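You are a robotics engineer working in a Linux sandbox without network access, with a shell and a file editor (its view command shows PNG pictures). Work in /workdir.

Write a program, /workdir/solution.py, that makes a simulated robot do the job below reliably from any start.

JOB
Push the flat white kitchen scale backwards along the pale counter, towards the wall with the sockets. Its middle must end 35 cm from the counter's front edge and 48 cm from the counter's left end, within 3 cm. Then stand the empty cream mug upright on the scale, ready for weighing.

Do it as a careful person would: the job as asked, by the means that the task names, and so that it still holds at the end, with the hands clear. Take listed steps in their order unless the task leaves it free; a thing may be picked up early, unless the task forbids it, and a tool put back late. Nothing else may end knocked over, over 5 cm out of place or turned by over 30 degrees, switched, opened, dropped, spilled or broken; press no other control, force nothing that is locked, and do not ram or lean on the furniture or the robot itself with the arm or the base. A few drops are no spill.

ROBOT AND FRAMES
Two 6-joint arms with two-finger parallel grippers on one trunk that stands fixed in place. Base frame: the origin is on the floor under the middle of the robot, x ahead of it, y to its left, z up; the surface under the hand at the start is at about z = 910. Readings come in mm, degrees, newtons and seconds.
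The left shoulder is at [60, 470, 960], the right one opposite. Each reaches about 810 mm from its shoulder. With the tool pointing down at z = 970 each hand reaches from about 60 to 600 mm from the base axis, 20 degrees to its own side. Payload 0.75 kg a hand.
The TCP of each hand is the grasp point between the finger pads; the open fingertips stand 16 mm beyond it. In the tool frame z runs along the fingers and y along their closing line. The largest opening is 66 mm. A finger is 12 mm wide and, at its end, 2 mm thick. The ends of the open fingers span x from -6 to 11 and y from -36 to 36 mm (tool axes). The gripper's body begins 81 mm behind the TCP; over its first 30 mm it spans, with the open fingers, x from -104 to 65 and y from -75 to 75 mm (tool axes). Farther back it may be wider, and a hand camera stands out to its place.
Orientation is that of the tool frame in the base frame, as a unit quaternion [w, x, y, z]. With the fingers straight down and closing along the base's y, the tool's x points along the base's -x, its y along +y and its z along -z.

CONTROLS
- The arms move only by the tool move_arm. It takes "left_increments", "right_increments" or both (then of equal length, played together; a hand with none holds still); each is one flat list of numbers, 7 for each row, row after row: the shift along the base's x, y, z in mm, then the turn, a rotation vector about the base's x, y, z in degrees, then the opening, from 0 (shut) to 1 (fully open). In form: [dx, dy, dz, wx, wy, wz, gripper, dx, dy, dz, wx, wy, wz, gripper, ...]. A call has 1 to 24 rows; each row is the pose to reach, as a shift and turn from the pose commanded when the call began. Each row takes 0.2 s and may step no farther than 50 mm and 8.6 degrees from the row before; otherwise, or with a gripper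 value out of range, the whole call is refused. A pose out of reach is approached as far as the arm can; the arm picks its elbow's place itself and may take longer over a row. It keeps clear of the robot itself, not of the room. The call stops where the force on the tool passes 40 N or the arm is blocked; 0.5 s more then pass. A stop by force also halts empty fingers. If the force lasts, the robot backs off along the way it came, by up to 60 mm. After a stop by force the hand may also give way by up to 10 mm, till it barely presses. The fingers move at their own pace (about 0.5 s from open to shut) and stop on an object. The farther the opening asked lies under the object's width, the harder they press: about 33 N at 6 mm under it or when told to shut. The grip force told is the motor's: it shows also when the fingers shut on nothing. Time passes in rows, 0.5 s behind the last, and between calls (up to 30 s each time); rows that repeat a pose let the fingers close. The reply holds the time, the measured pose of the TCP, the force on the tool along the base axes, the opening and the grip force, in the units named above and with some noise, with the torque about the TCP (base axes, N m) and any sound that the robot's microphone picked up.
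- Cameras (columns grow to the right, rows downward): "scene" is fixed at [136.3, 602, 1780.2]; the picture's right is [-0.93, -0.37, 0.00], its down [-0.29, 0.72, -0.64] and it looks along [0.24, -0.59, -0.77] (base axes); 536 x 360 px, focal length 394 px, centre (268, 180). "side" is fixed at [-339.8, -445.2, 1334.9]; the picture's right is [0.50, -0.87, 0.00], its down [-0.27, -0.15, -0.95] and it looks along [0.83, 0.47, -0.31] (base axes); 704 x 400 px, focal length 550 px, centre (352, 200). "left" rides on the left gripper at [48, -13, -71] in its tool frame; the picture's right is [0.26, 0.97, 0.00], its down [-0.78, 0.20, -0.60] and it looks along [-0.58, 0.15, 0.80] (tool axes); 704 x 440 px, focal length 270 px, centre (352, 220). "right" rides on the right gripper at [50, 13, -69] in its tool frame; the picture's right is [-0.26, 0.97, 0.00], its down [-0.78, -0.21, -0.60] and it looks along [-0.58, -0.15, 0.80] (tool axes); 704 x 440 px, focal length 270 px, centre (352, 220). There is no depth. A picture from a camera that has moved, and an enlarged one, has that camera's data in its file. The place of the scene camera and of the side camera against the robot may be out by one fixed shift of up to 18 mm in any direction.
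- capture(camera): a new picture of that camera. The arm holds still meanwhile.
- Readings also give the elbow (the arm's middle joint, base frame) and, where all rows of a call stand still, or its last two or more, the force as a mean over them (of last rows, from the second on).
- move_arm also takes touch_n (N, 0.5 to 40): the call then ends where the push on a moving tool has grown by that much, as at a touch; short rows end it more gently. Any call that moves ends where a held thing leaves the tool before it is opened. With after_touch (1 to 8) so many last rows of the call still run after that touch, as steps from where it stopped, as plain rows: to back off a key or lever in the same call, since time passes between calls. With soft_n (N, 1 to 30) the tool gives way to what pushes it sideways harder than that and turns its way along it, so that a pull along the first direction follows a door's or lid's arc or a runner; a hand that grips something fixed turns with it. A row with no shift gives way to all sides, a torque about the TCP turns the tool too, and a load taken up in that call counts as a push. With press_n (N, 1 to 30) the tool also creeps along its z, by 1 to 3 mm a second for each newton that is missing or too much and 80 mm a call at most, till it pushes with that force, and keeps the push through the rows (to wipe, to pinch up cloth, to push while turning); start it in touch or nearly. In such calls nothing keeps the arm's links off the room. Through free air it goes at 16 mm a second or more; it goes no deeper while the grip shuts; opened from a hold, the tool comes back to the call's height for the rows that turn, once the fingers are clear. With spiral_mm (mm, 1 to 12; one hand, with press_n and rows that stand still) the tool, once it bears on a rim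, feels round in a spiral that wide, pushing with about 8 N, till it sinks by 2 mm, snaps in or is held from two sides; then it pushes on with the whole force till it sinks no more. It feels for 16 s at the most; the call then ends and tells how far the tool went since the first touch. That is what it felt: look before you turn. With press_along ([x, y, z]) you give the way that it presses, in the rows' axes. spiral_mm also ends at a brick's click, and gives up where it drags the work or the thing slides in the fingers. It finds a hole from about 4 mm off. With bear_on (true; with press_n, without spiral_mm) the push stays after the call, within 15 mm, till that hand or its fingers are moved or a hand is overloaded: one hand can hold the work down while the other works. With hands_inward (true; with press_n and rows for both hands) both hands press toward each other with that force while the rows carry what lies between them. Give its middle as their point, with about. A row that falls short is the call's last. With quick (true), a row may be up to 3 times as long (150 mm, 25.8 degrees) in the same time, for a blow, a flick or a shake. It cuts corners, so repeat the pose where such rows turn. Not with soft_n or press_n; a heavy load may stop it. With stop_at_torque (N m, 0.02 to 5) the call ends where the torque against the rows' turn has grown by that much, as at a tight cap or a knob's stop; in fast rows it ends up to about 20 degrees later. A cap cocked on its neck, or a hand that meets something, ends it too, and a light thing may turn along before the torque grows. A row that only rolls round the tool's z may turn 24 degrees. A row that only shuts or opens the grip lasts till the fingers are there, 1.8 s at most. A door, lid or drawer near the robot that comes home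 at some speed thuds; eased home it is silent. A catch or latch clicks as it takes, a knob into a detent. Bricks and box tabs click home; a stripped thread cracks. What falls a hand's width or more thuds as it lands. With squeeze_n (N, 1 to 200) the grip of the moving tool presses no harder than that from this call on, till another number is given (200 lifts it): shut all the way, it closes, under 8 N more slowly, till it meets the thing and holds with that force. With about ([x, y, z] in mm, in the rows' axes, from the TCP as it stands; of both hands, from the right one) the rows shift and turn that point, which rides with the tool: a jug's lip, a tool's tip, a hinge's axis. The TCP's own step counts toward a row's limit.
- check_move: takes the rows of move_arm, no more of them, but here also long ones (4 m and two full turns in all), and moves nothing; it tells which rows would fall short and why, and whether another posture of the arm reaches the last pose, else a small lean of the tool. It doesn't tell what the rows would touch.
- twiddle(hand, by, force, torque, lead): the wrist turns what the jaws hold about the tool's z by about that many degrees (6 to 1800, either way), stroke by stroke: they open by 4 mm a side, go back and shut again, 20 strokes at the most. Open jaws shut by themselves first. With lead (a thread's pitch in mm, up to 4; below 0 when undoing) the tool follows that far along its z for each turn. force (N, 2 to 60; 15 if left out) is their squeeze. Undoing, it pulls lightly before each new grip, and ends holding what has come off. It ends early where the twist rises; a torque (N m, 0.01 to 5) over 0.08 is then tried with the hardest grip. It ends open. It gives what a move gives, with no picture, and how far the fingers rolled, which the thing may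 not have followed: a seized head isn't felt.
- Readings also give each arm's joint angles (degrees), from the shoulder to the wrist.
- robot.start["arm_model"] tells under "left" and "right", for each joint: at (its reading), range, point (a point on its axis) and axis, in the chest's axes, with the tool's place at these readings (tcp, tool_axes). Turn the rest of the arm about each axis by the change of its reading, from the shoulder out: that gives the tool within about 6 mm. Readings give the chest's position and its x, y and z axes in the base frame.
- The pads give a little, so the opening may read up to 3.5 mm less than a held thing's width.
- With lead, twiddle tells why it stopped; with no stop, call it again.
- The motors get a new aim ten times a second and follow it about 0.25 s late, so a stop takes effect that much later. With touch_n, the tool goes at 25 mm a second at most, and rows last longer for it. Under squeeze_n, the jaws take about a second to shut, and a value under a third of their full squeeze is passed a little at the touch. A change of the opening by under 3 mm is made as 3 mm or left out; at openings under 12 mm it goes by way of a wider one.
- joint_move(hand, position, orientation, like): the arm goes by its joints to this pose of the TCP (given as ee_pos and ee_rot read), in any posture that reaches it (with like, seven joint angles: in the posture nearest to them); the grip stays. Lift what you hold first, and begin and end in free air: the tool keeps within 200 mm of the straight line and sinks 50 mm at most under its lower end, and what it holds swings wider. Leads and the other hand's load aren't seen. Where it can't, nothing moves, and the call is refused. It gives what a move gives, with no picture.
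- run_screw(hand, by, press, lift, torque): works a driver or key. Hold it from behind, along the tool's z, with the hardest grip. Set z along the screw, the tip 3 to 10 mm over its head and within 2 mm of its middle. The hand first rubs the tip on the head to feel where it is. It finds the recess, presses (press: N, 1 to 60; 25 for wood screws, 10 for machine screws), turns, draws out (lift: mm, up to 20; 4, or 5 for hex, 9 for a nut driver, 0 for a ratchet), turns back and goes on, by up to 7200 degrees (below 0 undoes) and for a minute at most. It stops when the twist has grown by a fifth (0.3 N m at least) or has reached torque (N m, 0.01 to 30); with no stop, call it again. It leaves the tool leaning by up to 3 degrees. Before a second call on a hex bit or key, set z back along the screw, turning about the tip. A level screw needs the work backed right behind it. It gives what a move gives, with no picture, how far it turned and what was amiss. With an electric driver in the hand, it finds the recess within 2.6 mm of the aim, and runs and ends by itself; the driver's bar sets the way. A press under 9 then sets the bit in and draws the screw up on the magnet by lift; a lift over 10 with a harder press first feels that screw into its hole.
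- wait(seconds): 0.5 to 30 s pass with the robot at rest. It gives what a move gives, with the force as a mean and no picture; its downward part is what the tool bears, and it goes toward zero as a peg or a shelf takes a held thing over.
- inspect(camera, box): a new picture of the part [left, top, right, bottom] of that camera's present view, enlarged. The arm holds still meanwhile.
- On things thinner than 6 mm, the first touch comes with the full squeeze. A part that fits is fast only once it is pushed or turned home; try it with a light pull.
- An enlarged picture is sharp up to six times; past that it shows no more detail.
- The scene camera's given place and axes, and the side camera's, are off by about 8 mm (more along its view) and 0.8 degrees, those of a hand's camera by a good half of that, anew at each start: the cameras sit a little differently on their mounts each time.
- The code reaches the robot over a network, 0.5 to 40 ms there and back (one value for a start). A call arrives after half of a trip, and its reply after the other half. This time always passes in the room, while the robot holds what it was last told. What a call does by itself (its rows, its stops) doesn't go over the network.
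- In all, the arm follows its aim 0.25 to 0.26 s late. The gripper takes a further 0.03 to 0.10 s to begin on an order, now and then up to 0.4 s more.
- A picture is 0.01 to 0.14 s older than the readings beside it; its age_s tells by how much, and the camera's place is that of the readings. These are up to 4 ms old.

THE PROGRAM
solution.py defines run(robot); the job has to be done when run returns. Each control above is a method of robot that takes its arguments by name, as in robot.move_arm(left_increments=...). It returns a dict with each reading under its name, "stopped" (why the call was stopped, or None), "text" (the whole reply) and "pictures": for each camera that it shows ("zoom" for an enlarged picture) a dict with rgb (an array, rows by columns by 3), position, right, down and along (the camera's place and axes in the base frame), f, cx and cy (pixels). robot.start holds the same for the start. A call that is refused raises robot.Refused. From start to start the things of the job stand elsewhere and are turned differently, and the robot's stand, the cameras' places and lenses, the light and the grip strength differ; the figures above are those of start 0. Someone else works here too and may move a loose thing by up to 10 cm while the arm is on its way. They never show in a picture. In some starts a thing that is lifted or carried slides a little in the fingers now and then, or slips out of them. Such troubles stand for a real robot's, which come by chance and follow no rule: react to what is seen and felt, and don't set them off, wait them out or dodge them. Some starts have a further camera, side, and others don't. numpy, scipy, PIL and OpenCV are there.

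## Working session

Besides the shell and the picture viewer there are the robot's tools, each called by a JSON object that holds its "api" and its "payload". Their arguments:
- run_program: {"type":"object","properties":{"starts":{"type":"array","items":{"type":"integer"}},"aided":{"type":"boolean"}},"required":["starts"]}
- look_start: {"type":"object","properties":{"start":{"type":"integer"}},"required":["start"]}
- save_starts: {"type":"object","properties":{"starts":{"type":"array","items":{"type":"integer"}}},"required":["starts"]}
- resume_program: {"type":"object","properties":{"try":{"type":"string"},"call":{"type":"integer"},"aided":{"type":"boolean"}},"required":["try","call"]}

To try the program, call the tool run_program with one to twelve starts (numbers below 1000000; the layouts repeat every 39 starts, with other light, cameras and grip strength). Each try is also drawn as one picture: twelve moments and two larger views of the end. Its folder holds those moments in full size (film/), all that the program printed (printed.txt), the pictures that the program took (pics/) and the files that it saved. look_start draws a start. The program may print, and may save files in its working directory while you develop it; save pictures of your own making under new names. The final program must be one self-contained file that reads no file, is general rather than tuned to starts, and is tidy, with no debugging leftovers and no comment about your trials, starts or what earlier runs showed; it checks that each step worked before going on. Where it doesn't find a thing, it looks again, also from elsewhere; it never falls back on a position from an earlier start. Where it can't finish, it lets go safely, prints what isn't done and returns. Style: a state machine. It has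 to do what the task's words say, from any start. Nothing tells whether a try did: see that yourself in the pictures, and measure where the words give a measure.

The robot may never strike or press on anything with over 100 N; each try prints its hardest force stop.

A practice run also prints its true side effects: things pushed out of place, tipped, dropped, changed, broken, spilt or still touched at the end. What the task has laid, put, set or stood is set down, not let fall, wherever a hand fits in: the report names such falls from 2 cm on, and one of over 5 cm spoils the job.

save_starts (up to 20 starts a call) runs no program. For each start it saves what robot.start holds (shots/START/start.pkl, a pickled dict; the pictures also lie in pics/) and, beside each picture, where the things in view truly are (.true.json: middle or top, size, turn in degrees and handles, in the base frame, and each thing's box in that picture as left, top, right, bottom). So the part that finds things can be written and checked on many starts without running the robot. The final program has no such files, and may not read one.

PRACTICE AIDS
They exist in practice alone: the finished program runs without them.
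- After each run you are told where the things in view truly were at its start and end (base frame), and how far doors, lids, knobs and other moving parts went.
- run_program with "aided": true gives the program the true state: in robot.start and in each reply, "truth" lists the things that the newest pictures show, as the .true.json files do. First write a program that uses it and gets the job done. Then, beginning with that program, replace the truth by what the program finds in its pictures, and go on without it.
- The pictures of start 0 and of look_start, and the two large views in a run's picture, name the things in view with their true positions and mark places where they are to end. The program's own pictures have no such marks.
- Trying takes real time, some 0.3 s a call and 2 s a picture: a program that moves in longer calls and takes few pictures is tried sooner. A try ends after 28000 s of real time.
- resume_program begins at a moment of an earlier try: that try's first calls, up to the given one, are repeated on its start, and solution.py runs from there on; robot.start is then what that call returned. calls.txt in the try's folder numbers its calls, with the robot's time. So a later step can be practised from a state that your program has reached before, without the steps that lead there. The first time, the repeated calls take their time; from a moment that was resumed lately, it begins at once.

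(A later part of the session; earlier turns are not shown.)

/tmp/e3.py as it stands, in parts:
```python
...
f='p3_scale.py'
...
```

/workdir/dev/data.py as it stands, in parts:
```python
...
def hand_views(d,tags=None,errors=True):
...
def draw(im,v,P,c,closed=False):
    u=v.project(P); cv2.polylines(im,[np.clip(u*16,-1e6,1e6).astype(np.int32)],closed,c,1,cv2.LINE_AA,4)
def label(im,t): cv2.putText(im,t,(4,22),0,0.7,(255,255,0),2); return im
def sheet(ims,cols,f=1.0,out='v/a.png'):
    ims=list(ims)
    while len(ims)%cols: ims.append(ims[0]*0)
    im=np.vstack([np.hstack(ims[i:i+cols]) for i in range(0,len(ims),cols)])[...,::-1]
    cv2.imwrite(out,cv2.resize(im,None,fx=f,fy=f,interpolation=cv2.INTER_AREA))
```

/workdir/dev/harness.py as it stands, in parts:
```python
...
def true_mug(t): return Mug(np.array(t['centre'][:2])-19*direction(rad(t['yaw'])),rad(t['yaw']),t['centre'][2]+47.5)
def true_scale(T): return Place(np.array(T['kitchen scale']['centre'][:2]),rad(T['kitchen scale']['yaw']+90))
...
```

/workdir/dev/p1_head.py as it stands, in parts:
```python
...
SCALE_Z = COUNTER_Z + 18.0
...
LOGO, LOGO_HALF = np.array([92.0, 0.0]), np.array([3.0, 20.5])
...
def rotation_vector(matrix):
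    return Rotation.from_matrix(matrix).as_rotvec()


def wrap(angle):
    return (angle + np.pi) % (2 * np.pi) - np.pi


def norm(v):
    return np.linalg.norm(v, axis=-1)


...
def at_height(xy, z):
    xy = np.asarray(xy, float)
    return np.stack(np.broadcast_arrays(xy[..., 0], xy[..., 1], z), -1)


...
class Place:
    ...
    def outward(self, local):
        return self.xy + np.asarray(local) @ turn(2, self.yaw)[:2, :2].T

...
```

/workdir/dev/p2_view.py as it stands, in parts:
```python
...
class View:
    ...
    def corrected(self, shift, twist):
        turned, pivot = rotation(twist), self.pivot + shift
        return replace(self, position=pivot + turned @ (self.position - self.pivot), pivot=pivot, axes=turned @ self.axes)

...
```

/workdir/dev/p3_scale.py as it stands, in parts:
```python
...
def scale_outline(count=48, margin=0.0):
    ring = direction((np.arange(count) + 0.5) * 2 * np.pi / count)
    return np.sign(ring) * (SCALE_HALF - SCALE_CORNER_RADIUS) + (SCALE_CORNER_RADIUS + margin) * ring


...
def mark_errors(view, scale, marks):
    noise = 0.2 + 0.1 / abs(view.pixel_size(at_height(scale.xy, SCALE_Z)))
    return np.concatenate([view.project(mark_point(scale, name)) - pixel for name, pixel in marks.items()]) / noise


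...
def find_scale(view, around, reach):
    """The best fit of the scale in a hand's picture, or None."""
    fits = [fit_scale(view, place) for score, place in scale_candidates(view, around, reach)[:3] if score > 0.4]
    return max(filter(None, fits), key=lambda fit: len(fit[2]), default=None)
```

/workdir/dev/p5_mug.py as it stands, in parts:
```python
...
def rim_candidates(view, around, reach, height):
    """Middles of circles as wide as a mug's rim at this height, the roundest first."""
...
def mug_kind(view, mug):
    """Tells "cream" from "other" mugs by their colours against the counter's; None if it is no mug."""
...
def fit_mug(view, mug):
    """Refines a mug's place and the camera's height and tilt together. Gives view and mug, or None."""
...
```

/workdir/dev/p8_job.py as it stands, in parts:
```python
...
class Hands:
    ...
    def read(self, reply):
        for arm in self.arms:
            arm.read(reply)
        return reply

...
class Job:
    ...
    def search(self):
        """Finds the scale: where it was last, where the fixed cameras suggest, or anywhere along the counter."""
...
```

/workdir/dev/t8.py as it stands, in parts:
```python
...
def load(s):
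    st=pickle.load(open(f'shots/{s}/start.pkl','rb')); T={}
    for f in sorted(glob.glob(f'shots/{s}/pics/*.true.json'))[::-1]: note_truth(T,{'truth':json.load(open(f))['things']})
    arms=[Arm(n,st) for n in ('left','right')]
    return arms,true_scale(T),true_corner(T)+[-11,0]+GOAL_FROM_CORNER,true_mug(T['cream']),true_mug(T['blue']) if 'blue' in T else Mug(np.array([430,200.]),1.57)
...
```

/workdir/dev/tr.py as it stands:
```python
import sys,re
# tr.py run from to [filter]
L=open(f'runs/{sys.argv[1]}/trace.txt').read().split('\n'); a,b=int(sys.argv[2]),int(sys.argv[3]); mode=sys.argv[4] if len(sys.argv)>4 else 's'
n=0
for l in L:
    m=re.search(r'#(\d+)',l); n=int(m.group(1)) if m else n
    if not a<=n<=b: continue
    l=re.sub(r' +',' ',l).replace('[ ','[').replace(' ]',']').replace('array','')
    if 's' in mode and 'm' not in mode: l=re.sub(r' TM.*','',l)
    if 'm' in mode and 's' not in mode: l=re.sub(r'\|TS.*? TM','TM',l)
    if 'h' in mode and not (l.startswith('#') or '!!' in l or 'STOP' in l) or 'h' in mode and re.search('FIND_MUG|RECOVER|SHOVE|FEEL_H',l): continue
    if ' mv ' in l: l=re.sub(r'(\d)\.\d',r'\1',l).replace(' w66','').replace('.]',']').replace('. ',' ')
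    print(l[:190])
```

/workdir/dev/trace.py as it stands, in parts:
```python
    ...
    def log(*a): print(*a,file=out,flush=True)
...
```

View /workdir/v/a.png

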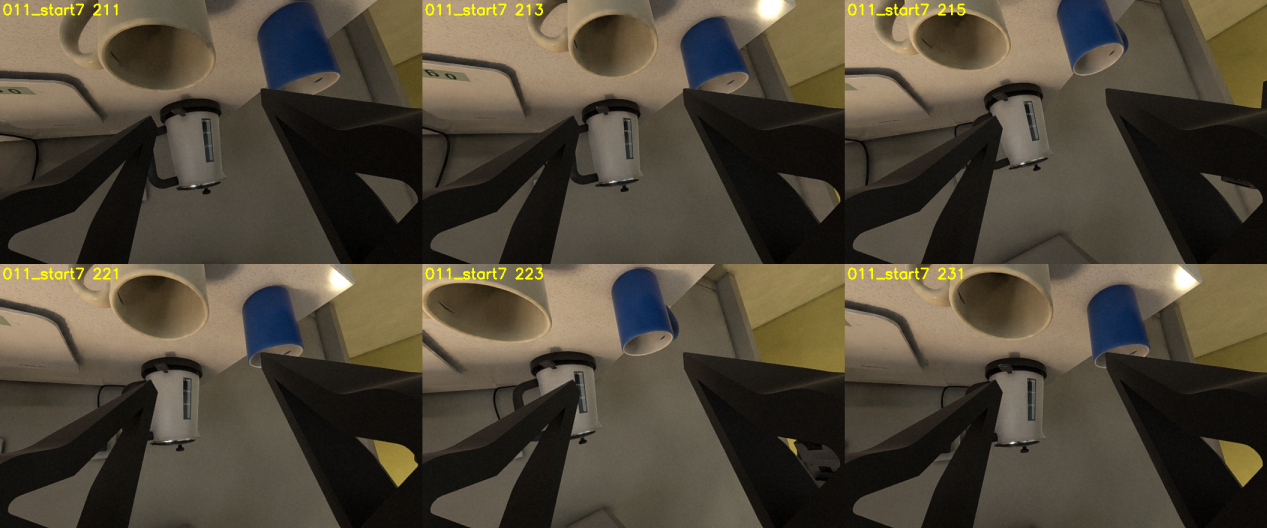

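```bash
cd /workdir; grep -n "trust r" runs/011_start7/trace.txt | cut -c1-200; cat > dev/t20.py <<'E'
import sys; sys.path.insert(0,'dev')
from data import *
for errs in (True,False):
  for tag,a,v,im,T in hand_views('runs/'+sys.argv[1],['pick_up'],errs):
    M=true_mug(T['cream'])
    c=rim_candidates(v,M.xy,(130,130),M.rim)[:2]
    s=f'{a.n} sh{a.shift} tw{np.degrees(rotation_vector(a.twist))} '
    for sc,xy in c[:1]:
        m=replace(M,xy=xy); f=fit_mug(v,m)
        s+=f' {sc:.2f} d{xy-M.xy} {mug_kind(v,m)}'
        if f: s+=f' fit d{f[1].xy-M.xy} dz{f[0].pivot[2]-v.pivot[2]:.1f} tw{np.degrees(rotation_vector(f[0].axes@v.axes.T))}'
    print(s)
E
python3 dev/t20.py 011_start7
```

```text
17:    trust r dP[ 0.   0.  -1.6] dA[-1.   1.2  3. ] tw[-1.   1.2  3. ] tcp[ 0.   0.  -1.6] calTrue
41:    trust r dP[0.  0.  0.9] dA[0.2 0.4 0.4] tw[-0.7  1.6  3.4] tcp[ 0.   0.  -0.7] calTrue
65:    trust r dP[ 0.   0.  -1.8] dA[-0.5  1.1 -0.6] tw[-1.2  2.7  2.8] tcp[ 0.   0.  -2.5] calTrue
89:    trust r dP[ 0.   0.  -0.4] dA[ 0.4  0.8 -0.2] tw[-0.8  3.5  2.6] tcp[ 0.   0.  -2.8] calTrue
113:    trust r dP[ 0.  0. -1.] dA[0.4 0.4 0.8] tw[-0.4  3.9  3.4] tcp[ 0.   0.  -3.8] calTrue
149:    trust r dP[ 0.  0. -3.] dA[1.1 0.1 1.5] tw[0.6 4.  4.9] tcp[ 0.   0.  -6.8] calTrue
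193:    trust r dP[0.  0.  8.2] dA[-4.1  0.4 -4.7] tw[-3.2  4.6  0.1] tcp[0.  0.  3.8] calTrue
228:    trust r dP[0.  0.  4.6] dA[-0.8  1.  -0.6] tw[-4.   5.5 -0.5] tcp[0.  0.  3.5] calTrue
211 sh[ 0.   0.  -1.3] tw[-4.   5.5 -0.5]  0.63 d[-24. -18.] None
213 sh[ 0.   0.  -1.3] tw[-4.   5.5 -0.5]  0.57 d[  54.  -130.5] None
215 sh[ 0.   0.  -1.3] tw[-4.   5.5 -0.5]  0.64 d[-33. -18.] None fit d[-41.7 -20.1] dz-3.8 tw[-1.8  2.7  0. ]
221 sh[ 0.   0.  -1.3] tw[-4.   5.5 -0.5]  0.60 d[  45. -117.] None
223 sh[ 0.   0.  -1.3] tw[-4.   5.5 -0.5]  0.67 d[-34.5 -15. ] None fit d[-40.7 -12.2] dz-2.0 tw[ 0.2  2.  -0. ]
225 sh[ 0.   0.  -1.3] tw[-4.   5.5 -0.5]  0.44 d[ 34.5 -25.5] None
231 sh[ 0.   0.  -1.3] tw[-4.   5.5 -0.5]  0.55 d[  45.  -115.5] None
211 sh[0. 0. 0.] tw[0. 0. 0.]  0.62 d[-13.5 -10.5] None
213 sh[0. 0. 0.] tw[0. 0. 0.]  0.60 d[-9.  -7.5] cream fit d[-1.1 -8.6] dz0.2 tw[-1.1 -2.4  0. ]
215 sh[0. 0. 0.] tw[0. 0. 0.]  0.65 d[-16.5  -9. ] cream fit d[ 0.5 -9.2] dz0.8 tw[-1.2 -2.3 -0. ]
221 sh[0. 0. 0.] tw[0. 0. 0.]  0.67 d[ 18.  157.5] None
223 sh[0. 0. 0.] tw[0. 0. 0.]  0.66 d[-16.5 -13.5] cream fit d[ 0.5 -7.7] dz-0.6 tw[-0.8 -2.8  0. ]
225 sh[0. 0. 0.] tw[0. 0. 0.]  0.49 d[  25.5 -145.5] None
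231 sh[0. 0. 0.] tw[0. 0. 0.]  0.64 d[ 16.5 154.5] None
```

```bash
cd /workdir; cat > dev/t21.py <<'E'
import sys; sys.path.insert(0,'dev')
from data import *
for run in sys.argv[1:]:
  print(run)
  for tag,a,v,im,T in hand_views('runs/'+run,['pick_up','push','survey'],False):
    S=true_scale(T); M=true_mug(T['cream'])
    f=find_scale(v,S.xy,(60,60)) if tag!='pick_up' else None
    if f and len(f[2])==4:
        def e(p): return np.concatenate([mark_errors(v.corrected(p[3:],p[:3]),S,f[2]),p[3:]/3])
        r=least_squares(e,np.zeros(6),x_scale=[.01]*3+[1]*3)
        free=np.degrees(rotation_vector(f[0].axes@v.axes.T))
        print(' ',a.n,tag[:4],a.name[0],'q',np.degrees(a.joints).round().astype(int),'tw',np.degrees(r.x[:3]),'sh',r.x[3:],'| est',free[:2],f'{np.degrees(wrap(S.yaw-f[1].yaw)):.1f} dz{f[0].pivot[2]-v.pivot[2]:.1f}')
    if tag=='pick_up':
        c=[xy for sc,xy in rim_candidates(v,M.xy,(30,30),M.rim) if norm(xy-M.xy)<30]
        f=c and fit_mug(v,replace(M,xy=c[0]))
        if f: print(' ',a.n,tag[:4],a.name[0],'q',np.degrees(a.joints).round().astype(int),'est',np.degrees(rotation_vector(f[0].axes@v.axes.T))[:2],'d',f[1].xy-M.xy,f'dz{f[0].pivot[2]-v.pivot[2]:.1f}')
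E
python3 dev/t21.py 011_start7 011_start1 011_start17 | grep -v "surv l" | cut -c1-160
```

```text
011_start7
  213 pick r q [ 73  25  58 -22  69  40] est [-1.1 -2.4] d [-1.1 -8.6] dz0.2
  215 pick r q [ 79  29  52 -31  65  54] est [-1.2 -2.3] d [ 0.5 -9.2] dz0.8
  221 pick r q [ 75  28  53 -25  68  37] est [-1.5 -2.4] d [-0.  -8.1] dz0.5
  223 pick r q [ 80  34  46 -28  64  45] est [-0.8 -2.8] d [ 0.5 -7.7] dz-0.6
  225 pick r q [ 78  12  80 -28  58  43] est [-1.3 -2.7] d [  0.8 -11.2] dz2.0
  231 pick r q [ 75  29  52 -24  68  37] est [-1.3 -2.5] d [-0.  -8.6] dz0.3
011_start1
  12 pick l q [-49  21  57   7  96 -15] est [-3.  -0.2] d [0.6 1.4] dz-4.8
  14 pick l q [-49  27  56   4  93 -15] est [-3.5  0.2] d [2.2 0.9] dz-3.0
  113 pick l q [-44   1  78   0 101  34] est [-2.8 -0.3] d [1.8 1.7] dz-4.4
  115 pick l q [-36   6  87  -1  84  39] est [-2.7  0.1] d [0.9 5. ] dz-2.3
  138 pick r q [64 28 56  3 58 -3] est [-4. -2.] d [-5.6  2.4] dz-8.7
  140 pick r q [66 33 54  3 51  0] est [-3.8 -0.7] d [-6.8  2.2] dz-9.3
011_start17
  45 pick l q [ -76   -7  108   43   85 -103] est [-2.1  0.4] d [ -2.1 -11.6] dz-3.6
  47 pick l q [ -72   -9  114   45   87 -107] est [-2.4 -0.3] d [-5.  -9.9] dz-4.1
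```

```bash
cd /workdir; sed -i 's/(60,60)) if tag/(200,200)) if tag/' dev/t21.py; python3 dev/t21.py 011_start7 011_start1 011_start17 011_start3 011_start14| grep -v "surv l" | cut -c1-160
```

```text
011_start7
  152 push r q [ 49  21  65 -15  83  54] tw [-3.1 -3.1  0.5] sh [0.9 6.  1.8] | est [-3.3 -3. ] 0.4 dz1.8
  154 push r q [ 53  13  92 -13  64  62] tw [-3.2 -2.7  1.1] sh [1.5 6.  1.3] | est [-3.2 -2.7] 1.1 dz1.3
  182 push r q [ 44  22  65 -11  78  44] tw [-3.1 -2.9  0.5] sh [0.3 5.3 1.5] | est [-3.3 -2.8] 0.5 dz1.6
  184 push r q [ 49  15  89 -13  62  56] tw [-3.4 -2.7  1.2] sh [0.9 6.2 1.1] | est [-3.4 -2.6] 1.2 dz1.2
  213 pick r q [ 73  25  58 -22  69  40] est [-1.1 -2.4] d [-1.1 -8.6] dz0.2
  215 pick r q [ 79  29  52 -31  65  54] est [-1.2 -2.3] d [ 0.5 -9.2] dz0.8
  221 pick r q [ 75  28  53 -25  68  37] est [-1.5 -2.4] d [-0.  -8.1] dz0.5
  223 pick r q [ 80  34  46 -28  64  45] est [-0.8 -2.8] d [ 0.5 -7.7] dz-0.6
  225 pick r q [ 78  12  80 -28  58  43] est [-1.3 -2.7] d [  0.8 -11.2] dz2.0
  231 pick r q [ 75  29  52 -24  68  37] est [-1.3 -2.5] d [-0.  -8.6] dz0.3
011_start1
  12 pick l q [-49  21  57   7  96 -15] est [-3.  -0.2] d [0.6 1.4] dz-4.8
  14 pick l q [-49  27  56   4  93 -15] est [-3.5  0.2] d [2.2 0.9] dz-3.0
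  81 push r q [ 50  19  67 -16  84  50] tw [-5.1 -0.5 -0.3] sh [ 3.5 -1.6 -0. ] | est [-4.9 -0.5] -0.3 dz0.0
  113 pick l q [-44   1  78   0 101  34] est [-2.8 -0.3] d [1.8 1.7] dz-4.4
  115 pick l q [-36   6  87  -1  84  39] est [-2.7  0.1] d [0.9 5. ] dz-2.3
  138 pick r q [64 28 56  3 58 -3] est [-4. -2.] d [-5.6  2.4] dz-8.7
  140 pick r q [66 33 54  3 51  0] est [-3.8 -0.7] d [-6.8  2.2] dz-9.3
011_start17
  45 pick l q [ -76   -7  108   43   85 -103] est [-2.1  0.4] d [ -2.1 -11.6] dz-3.6
  47 pick l q [ -72   -9  114   45   87 -107] est [-2.4 -0.3] d [-5.  -9.9] dz-4.1
011_start3
  56 push r q [ 46  21  68 -14  77  44] tw [-2.9 -3.1 -1.1] sh [-0.6  8.4  2.7] | est [-3.1 -3.1] -1.2 dz2.7
  88 pick r q [ 75   4  93 -21  43  34] est [-0.2 -2.8] d [  2.9 -10.5] dz-0.8
  90 pick r q [ 71  15  82 -18  45  31] est [-0.2 -2.3] d [ 3.8 -9.2] dz-0.4
011_start14
  15 push l q [-84  26  64  15  90 -83] tw [-0.6 -2.9  0.3] sh [ 0.4  1.3 -0.4] | est [-0.6 -2.9] 0.3 dz-0.4
  50 push r q [ 61  13  87 -24  48  40] tw [-2.5  1.   0.4] sh [-1.9 -7.4  5.6] | est [-2.5  1.1] 0.5 dz5.8
  86 pick l q [ -8  -6 109 -51  84 105] est [3.5 1. ] d [2.8 1.1] dz-7.2
  88 pick l q [-18   9  95 -53  77 101] est [1.1 1.9] d [ 0.6 -2.2] dz-10.0
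```

```bash
cd /workdir; cat > dev/t22.py <<'E'
import sys; sys.path.insert(0,'dev')
from data import *
ims=[]
for run in sys.argv[1:]:
  last=-9
  for tag,a,v,im,T in hand_views('runs/'+run,['push'],False):
    first=a.n-last>4; last=a.n
    if not first: continue
    S=true_scale(T)
    f=find_scale(v,S.xy,(200,200))
    print(run,a.n,f and list(f[2]),f and (f[1].xy-S.xy), f and np.degrees(rotation_vector(f[0].axes@v.axes.T)))
    if not f or len(f[2])<4:
        if f:
            draw(im,f[0],at_height(f[1].outward(scale_outline()),SCALE_Z),(255,0,0),True)
            draw(im,f[0],at_height(f[1].outward(LOGO+np.array([[0,20],[0,-20]])),SCALE_Z),(0,255,0))
        ims.append(label(im,f'{run} {a.n}'))
sheet(ims[:1]+ims[5:10],3,0.6)
E
python3 dev/t22.py 011_start7 011_start1 011_start17 011_start3 011_start14 011_start11
```

```text
011_start7 15 ['left end', 'right end', 'button'] [-9.4 -4.5] [-0.9  1.2  0. ]
011_start7 33 ['left end', 'right end', 'button'] [-9.5 -4.6] [-0.9  1.   0. ]
011_start7 51 ['left end', 'right end', 'button'] [-9.1 -4.7] [-1.5  1.4 -0. ]
011_start7 69 ['left end', 'right end', 'button'] [-9.7 -3.7] [-1.4  1.5 -0. ]
011_start7 87 ['left end', 'right end', 'button'] [-9.  -4.9] [-1.3  1.2 -0. ]
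011_start7 105 ['left end', 'right end', 'button'] [ -7.1 -10.1] [-0.8  0.1  0. ]
011_start7 113 ['left end', 'right end', 'button'] [-8.6 -6.7] [-1.   0.9  0. ]
011_start7 152 ['left end', 'right end', 'button', 'logo'] [-1.  -7.3] [-3.3 -3.   0. ]
011_start7 182 ['left end', 'right end', 'button', 'logo'] [-0.4 -6.6] [-3.3 -2.8 -0. ]
011_start1 39 None None None
011_start1 81 ['left end', 'right end', 'button', 'logo'] [-3.6  2.8] [-4.9 -0.5  0. ]
011_start17 13 ['left end', 'right end', 'button'] [  0.4 -14.1] [-0.1  1.3 -0. ]
011_start3 15 ['left end', 'right end', 'button'] [-11.   -3.7] [-0.5  0.4 -0. ]
011_start3 56 ['left end', 'right end', 'button', 'logo'] [ 0.6 -6.8] [-3.1 -3.1 -0. ]
011_start14 15 ['left end', 'right end', 'button', 'logo'] [-0.2 -2.4] [-0.6 -2.9 -0. ]
011_start14 50 ['left end', 'right end', 'button', 'logo'] [2.6 6.7] [-2.5  1.1  0. ]
011_start11 15 ['left end', 'right end', 'button'] [-0.1  4.5] [-0.2  2.5  0. ]
011_start11 49 ['left end', 'right end', 'button', 'logo'] [-1.5  0.9] [ 1.   0.6 -0. ]
```

View /workdir/v/a.png

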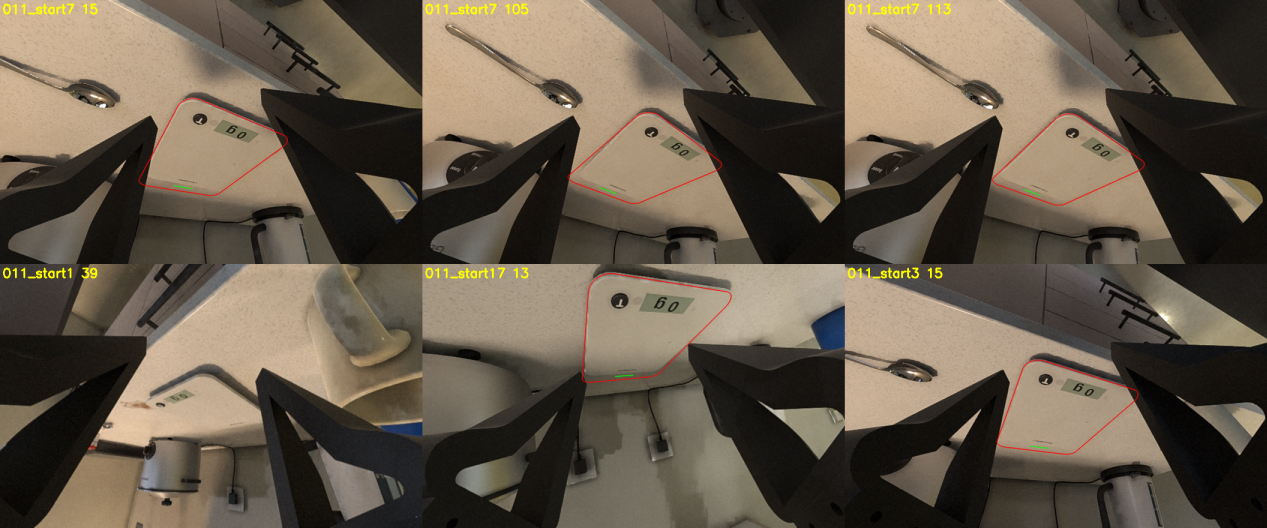

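```bash
cd /workdir; cat > dev/t23.py <<'E'
import sys,re
for run in sys.argv[1:]:
    L=open(f'runs/{run}/trace.txt').read().split('\n'); on=None
    for l in L:
        if l.startswith('#'):
            if on: print(run[4:],on,' | '.join(seq))
            m=re.search('FEEL_H|SET_D',l); on=m and m.group(0)[:3]; seq=[]
        elif on and ' mv ' in l:
            n=[float(x) for x in re.findall(r'-?\d+\.\d*',l)]
            seq.append((f'({n[0]:.0f},{n[1]:.0f}) ' if not seq else '')+f'{n[2]:.0f} e{n[5]:.0f} F{n[8]:.0f}'+('!' if 'STOP' in l else ''))
E
python3 dev/t23.py 011_start7 011_start1 011_start17 011_start3 011_start14 011_start11 | cut -c1-230
```

```text
start7 FEE (299,-312) 950 e-2 F7 | 940 e0 F8 | 931 e-0 F7 | 928 e4 F24 | 928 e13 F-2! | 928 e21 F3! | 928 e29 F4!
start7 FEE (298,-310) 951 e-0 F8 | 939 e-0 F8 | 931 e-0 F8 | 928 e5 F28 | 929 e13 F5! | 929 e22 F5! | 929 e30 F5!
start7 FEE (308,-322) 950 e-2 F7 | 941 e1 F10 | 931 e0 F8 | 928 e5 F29 | 929 e13 F4! | 929 e22 F4! | 930 e30 F5!
start7 FEE (307,-322) 952 e1 F8 | 939 e-0 F7 | 932 e0 F7 | 929 e5 F25 | 929 e14 F-1! | 929 e22 F4! | 929 e30 F5!
start7 FEE (303,-322) 952 e0 F8 | 939 e-0 F9 | 931 e-0 F7 | 928 e4 F26 | 928 e13 F4! | 928 e21 F4! | 929 e29 F5!
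start7 FEE (300,-321) 950 e-1 F8 | 939 e-1 F8 | 932 e0 F7 | 925 e1 F11 | 925 e9 F37 | 925 e0 F10 | 961 e2 F-9
start7 FEE (383,-126) 950 e-1 F-2 | 940 e1 F6 | 932 e1 F10 | 932 e9 F22 | 932 e0 F12 | 961 e2 F-9
start7 FEE (411,-130) 952 e0 F-2 | 939 e-0 F8 | 932 e1 F8 | 932 e9 F22 | 932 e0 F10 | 959 e-0 F-9
start1 SET (334,185) 1007 e3 F5 | 996 e-0 F5 | 992 e3 F19 | 992 e11 F25 | 992 e-0 F11 | 1034 e2 F-10
start1 FEE (334,77) 951 e-1 F7 | 941 e1 F8 | 931 e-1 F8 | 925 e1 F14 | 925 e9 F20 | 925 e-0 F12 | 958 e-2 F-9
start1 FEE (407,-129) 952 e0 F4 | 941 e2 F7 | 931 e-0 F6 | 930 e6 F20 | 930 e14 F27 | 930 e0 F16 | 958 e-1 F-8
start1 SET (387,121) 1005 e0 F-0 | 995 e-2 F6 | 992 e4 F19 | 992 e12 F23 | 992 e-0 F3 | 1036 e3 F-10
start1 SET (598,-101) 1023 e-5 F4 | 1017 e-3 F4 | 1017 e5 F5 | 1017 e13 F9 | 1017 e0 F3 | 1075 e12 F-10
start17 FEE (432,-40) 953 e1 F0 | 939 e-1 F6 | 929 e-2 F6 | 928 e4 F11 | 928 e12 F17 | 928 e-0 F10 | 958 e-2 F-8
start17 SET (630,97) 1027 e-2 F-3 | 1022 e0 F5 | 1022 e8 F-1 | 1022 e0 F-1 | 1078 e9 F1
start3 FEE (337,-186) 966 e-3 F-3 | 956 e-2 F7 | 949 e-0 F6 | 947 e6 F19 | 947 e13 F29 | 947 e0 F8 | 978 e0 F-8
start3 FEE (419,-138) 954 e2 F-0 | 938 e-2 F5 | 931 e-1 F7 | 931 e7 F19 | 931 e15 F28 | 931 e0 F11 | 960 e0 F-8
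start3 SET (603,-94) 1029 e0 F4 | 1021 e-0 F4 | 1020 e7 F8 | 1020 e-0 F-7 | 1071 e7 F-9
start14 FEE (318,36) 970 e1 F-6 | 956 e-1 F6 | 950 e1 F5 | 950 e9 F16 | 950 e0 F5 | 978 e1 F-10
start14 FEE (377,-39) 954 e2 F2 | 938 e-1 F5 | 937 e5 F10 | 936 e12 F20 | 937 e0 F4 | 959 e-1 F-8
start14 SET (641,101) 1031 e2 F-11 | 1012 e-9 F2 | 1012 e-1 F4 | 1012 e7 F8 | 1011 e14 F12 | 1012 e0 F2 | 1058 e4 F-9
start11 FEE (354,-33) 949 e-1 F6 | 937 e-1 F7 | 930 e0 F5 | 921 e-1 F4 | 920 e6 F19 | 920 e14 F23 | 920 e-0 F12 | 959 e1 F-5
start11 FEE (364,-137) 951 e-0 F6 | 940 e0 F6 | 931 e-0 F6 | 924 e0 F7 | 922 e6 F20 | 922 e14 F27 | 922 e-0 F10 | 960 e1 F-8
start11 SET (638,-183) 1029 e1 F-9 | 1022 e2 F11 | 1022 e10 F12 | 1022 e-0 F10 | 1067 e3 F-8
```

```bash
cd /workdir; grep -h " mv " runs/011_*/trace.txt | grep -v "w66\|w65" | grep -o "w[0-9.]*" | sort | uniq -c | sort -k2 | head -30; grep -n "STOP" runs/011_start1/trace.txt | cut -c1-200; cat dev/ed.py
```

```text
      2 w4.3
      8 w4.4
     14 w5.0
      2 w5.1
      2 w5.5
     12 w5.8
      1 w5.9
      1 w6.3
      8 w7.3
      6 w7.4
     13 w7.5
      2 w8.2
     12 w8.4
77:  #69 mv l at[466.4 -52.  934.3] err[-0.3  0.5  1.3] F[-5.5  7.9 -2.5] w66.0 STOP stopped in row 5 (left hand): the force on the tool passed its limit a
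79:  #71 mv l at[466.1 -48.9 954.7] err[ 7.  -3.8 -0.3] F[-6.3  7.3  1.7] w66.0 STOP stopped in row 3 (left hand): the force on the tool passed its limit a
80:  #72 mv l at[463.7 -48.6 956.4] err[ 4.6 -3.5  1.4] F[  7.7 -11.4   2.8] w66.0 STOP stopped in row 2 (left hand): the force on the tool passed its limit a
def sub(f,a,b):
    f='/workdir/dev/'+f
    s=open(f).read(); assert s.count(a)==1,(f,a,s.count(a)); open(f,'w').write(s.replace(a,b))
def between(f,a,b,new):
    f='/workdir/dev/'+f
    s=open(f).read(); i=s.index(a); j=s.index(b,i) if b else len(s); open(f,'w').write(s[:i]+new+s[j:])
```

```bash
cd /workdir; python3 dev/tr.py 011_start1 38 80 s | cut -c1-170; python3 - <<'E'
import pickle
L=[x for x in pickle.load(open('runs/011_start1/log.pkl','rb')) if x[0]!='mark']
for n in (67,69,71,72): print(n,L[n][2]['text'][:600],'\n')
E
```

```text
 #38 mv l at[263 136 1007] err[-1 1 1] F[0 -3 8] 
 #39 pic left |TS[443. -26.]0 d[1.7 -7.4]0.6
 trust l dP[0. -0. -5.4] dA[-1.6 0.1 0.9] tw[-4.1 1.4 3.8] tcp[0. -0. -0.9] calTrue
 #40 mv l at[242 127 1064] err[1 -2 -1] F[2 0 -9] 
 #41 mv l at[101 -3 1061] err[-2 0 -2] F[0 17 -7] 
 #42 mv l at[334 83 975] err[0 2 0] F[-8 11 -1] 
 #43 pic left |TS[443. -26.]0 d[6.7 3.]0.6
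#43 76s FEEL_HEIGHT |TS[443. -26.]0 d[0.2 8.]0.6
 #44 mv l at[334 76 950] err[-1 -0 -1] F[3 -2 7] 
 #45 pic left |TS[443. -26.]0 d[0.2 8.]0.6
 #46 mv l at[337 78 940] err[1 0 0] F[1 -4 7] 
 #47 mv l at[334 76 931] err[-1 -0 -0] F[3 -2 7] 
 #48 mv l at[334 76 925] err[-1 -0 1] F[2 -0 13] w65 
 #49 mv l at[334 76 925] err[-1 -1 9] F[-0 2 20] w65 
 #50 mv l at[334 76 925] err[-0 0 -0] F[2 -0 12] w65 
 #51 mv l at[336 76 957] err[0 -1 -2] F[-0 1 -9] 
#51 84s SHOVE |TS[443. -26.]0 d[-0.5 9.2]0.6
 #52 mv l at[326 87 974] err[-0 0 -0] F[9 -12 -1] 
 #53 pic left |TS[443. -26.]0 d[-0.5 9.2]0.6
 #54 mv l at[339 69 948] err[-0 -0 1] F[-7 14 -1] 
 #55 pic left |TS[443. -26.]0 d[2.3 1.4]0.6
 #56 mv l at[348 62 934] err[0 0 -0] F[-9 13 1] 
 #57 mv l at[358 53 932] err[0 1 -0] F[-13 16 -2] 
 #58 pic left |TS[443. -26.]0 d[2.1 2.1]0.6
 #59 mv l at[374 35 929] err[-2 0 -3] F[-14 16 -4] 
 #60 pic left |TS[458. -41.]1 d[3.7 1.1]-0.4
 #61 mv l at[394 15 929] err[0 -1 -3] F[-14 18 -3] 
 #62 pic left |TS[479. -61.]1 d[3.1 1.5]-0.4
 #63 mv l at[413 0 932] err[1 0 -0] F[-16 19 -6] 
 #64 pic left |TS[498. -77.]0 d[1.9 0.4]0.6
 #65 mv l at[429 -16 931] err[-1 1 -1] F[-18 22 -6] 
 #66 pic left |TS[514. -93.]1 d[2.4 0.5]-0.4
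 #67 mv l at[448 -35 930] err[0 0 -2] F[-21 25 -6] 
 #68 pic left |TS[533. -113.]0 d[2.8 1.8]0.6
 #69 mv l at[466 -52 934] err[-0 0 1] F[-5 7 -2] STOP stopped in row 5 (left hand): the force on the tool passed its limit a
 #70 pic left |TS[551. -130.]1 d[2.4 1.9]-0.4
 #71 mv l at[466 -48 954] err[7 -3 -0] F[-6 7 1] STOP stopped in row 3 (left hand): the force on the tool passed its limit a
 #72 mv l at[463 -48 956] err[4 -3 1] F[7 -11 2] STOP stopped in row 2 (left hand): the force on the tool passed its limit a
 #73 mv l at[462 -46 964] err[3 -1 9] F[13 -17 -1] 
 #74 mv l at[445 -31 984] err[0 -0 3] F[21 -27 6] 
#74 104s SURVEY |TS[552. -129.]0 d[1.4 0.9]0.6
 #78 pic left |TS[552. -129.]0 d[1.4 0.9]0.6
 trust l dP[0. -0. -1.2] dA[0.6 -1. -2.1] tw[-3.6 0.4 1.7] tcp[0. -0. 0.6] calTrue
#78 113s FIND_MUG |TS[552. -129.]0 d[9. -1.8]0.3
#78 113s CHOOSE miss[73.7 -3.8] others[([505. , 248.1])] |TS[552. -129.]0 d[9. -1.8]0.3
#78 113s PUSH right hold0 tilt18 shift[73.7 -2.8] |TS[552. -129.]0 d[9. -1.8]0.3
 #79 mv l at[250 479 1092] err[-19 -0 -37] F[9 -3 7] 
 #80 mv r at[413 -132 1058] err[-4 5 -5] F[-13 -15 -8] 
67 clock: 97.0
left_ee_pos: [448.9, -35.0, 929.0]
left_ee_rot: [0.215, 0.516, 0.823, -0.101]
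left_force: [-21.2, 25.7, -6.1]
left_moment: [-0.26, -0.23, 0.03]
left_width: 66.0
left_grip_force: 0.0
left_joint angles: [51.6, 42.8, 0.0, 53.7, 3.1, 56.3, -13.7]
left_elbow: [214.0, 276.1, 1139.9]
right_ee_pos: [270.3, -481.2, 1132.9]
right_ee_rot: [0.085, 0.0, 0.996, 0.009]
right_force: [9.2, 0.0, 9.2]
right_moment: [-0.06, 0.24, -0.06]
right_width: 66.0
right_grip_force: 0.0
right_joint angles: [-4.8, -32.4, 0.0, 106.1, 1.8, 96.8, -4.5]
right_elbow: [-49.8, -461.1, 1244.9]
left joints allow a turn ab 

69 clock: 98.9
left_ee_pos: [466.4, -52.0, 932.4]
left_ee_rot: [0.212, 0.515, 0.825, -0.095]
left_force: [-5.5, 7.9, -2.5]
left_moment: [-0.21, -0.3, 0.04]
left_width: 66.0
left_grip_force: 0.0
left_joint angles: [51.5, 51.5, 0.0, 36.5, 2.3, 65.3, -12.9]
left_elbow: [228.8, 257.0, 1100.0]
right_ee_pos: [270.4, -481.1, 1132.8]
right_ee_rot: [0.085, 0.0, 0.996, 0.009]
right_force: [-1.9, -1.1, -3.6]
right_moment: [0.06, -0.34, 0.04]
right_width: 66.0
right_grip_force: 0.0
right_joint angles: [-4.7, -32.4, 0.0, 106.1, 1.8, 96.7, -4.4]
right_elbow: [-49.8, -461.1, 1244.9]
left joints allow a turn abo 

71 clock: 100.0
left_ee_pos: [466.1, -48.9, 952.8]
left_ee_rot: [0.224, 0.51, 0.825, -0.091]
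left_force: [-6.3, 7.3, 1.7]
left_moment: [0.28, 0.29, -0.04]
left_width: 66.0
left_grip_force: 0.1
left_joint angles: [51.7, 49.1, 0.0, 37.6, 1.0, 65.3, -12.0]
left_elbow: [225.0, 262.1, 1111.9]
right_ee_pos: [270.3, -481.1, 1132.8]
right_ee_rot: [0.085, 0.0, 0.996, 0.009]
right_force: [-2.8, -2.7, -4.2]
right_moment: [0.08, -0.32, 0.07]
right_width: 66.0
right_grip_force: 0.0
right_joint angles: [-4.7, -32.4, 0.0, 106.1, 1.8, 96.8, -4.4]
right_elbow: [-49.8, -461.1, 1244.9]
left joints allow a turn abou 

72 clock: 101.4
left_ee_pos: [463.7, -48.6, 954.5]
left_ee_rot: [0.225, 0.51, 0.825, -0.091]
left_force: [7.7, -11.4, 2.8]
left_moment: [0.26, 0.12, -0.03]
left_width: 66.0
left_grip_force: 0.0
left_joint angles: [51.8, 48.4, 0.0, 38.5, 1.0, 65.1, -11.9]
left_elbow: [222.8, 262.9, 1115.1]
right_ee_pos: [270.3, -481.1, 1132.8]
right_ee_rot: [0.085, 0.0, 0.996, 0.009]
right_force: [-2.0, -0.7, -3.7]
right_moment: [0.08, -0.32, 0.03]
right_width: 66.0
right_grip_force: 0.0
right_joint angles: [-4.7, -32.4, 0.0, 106.1, 1.8, 96.8, -4.4]
right_elbow: [-49.8, -461.1, 1244.9]
left joints allow a turn abo 
```

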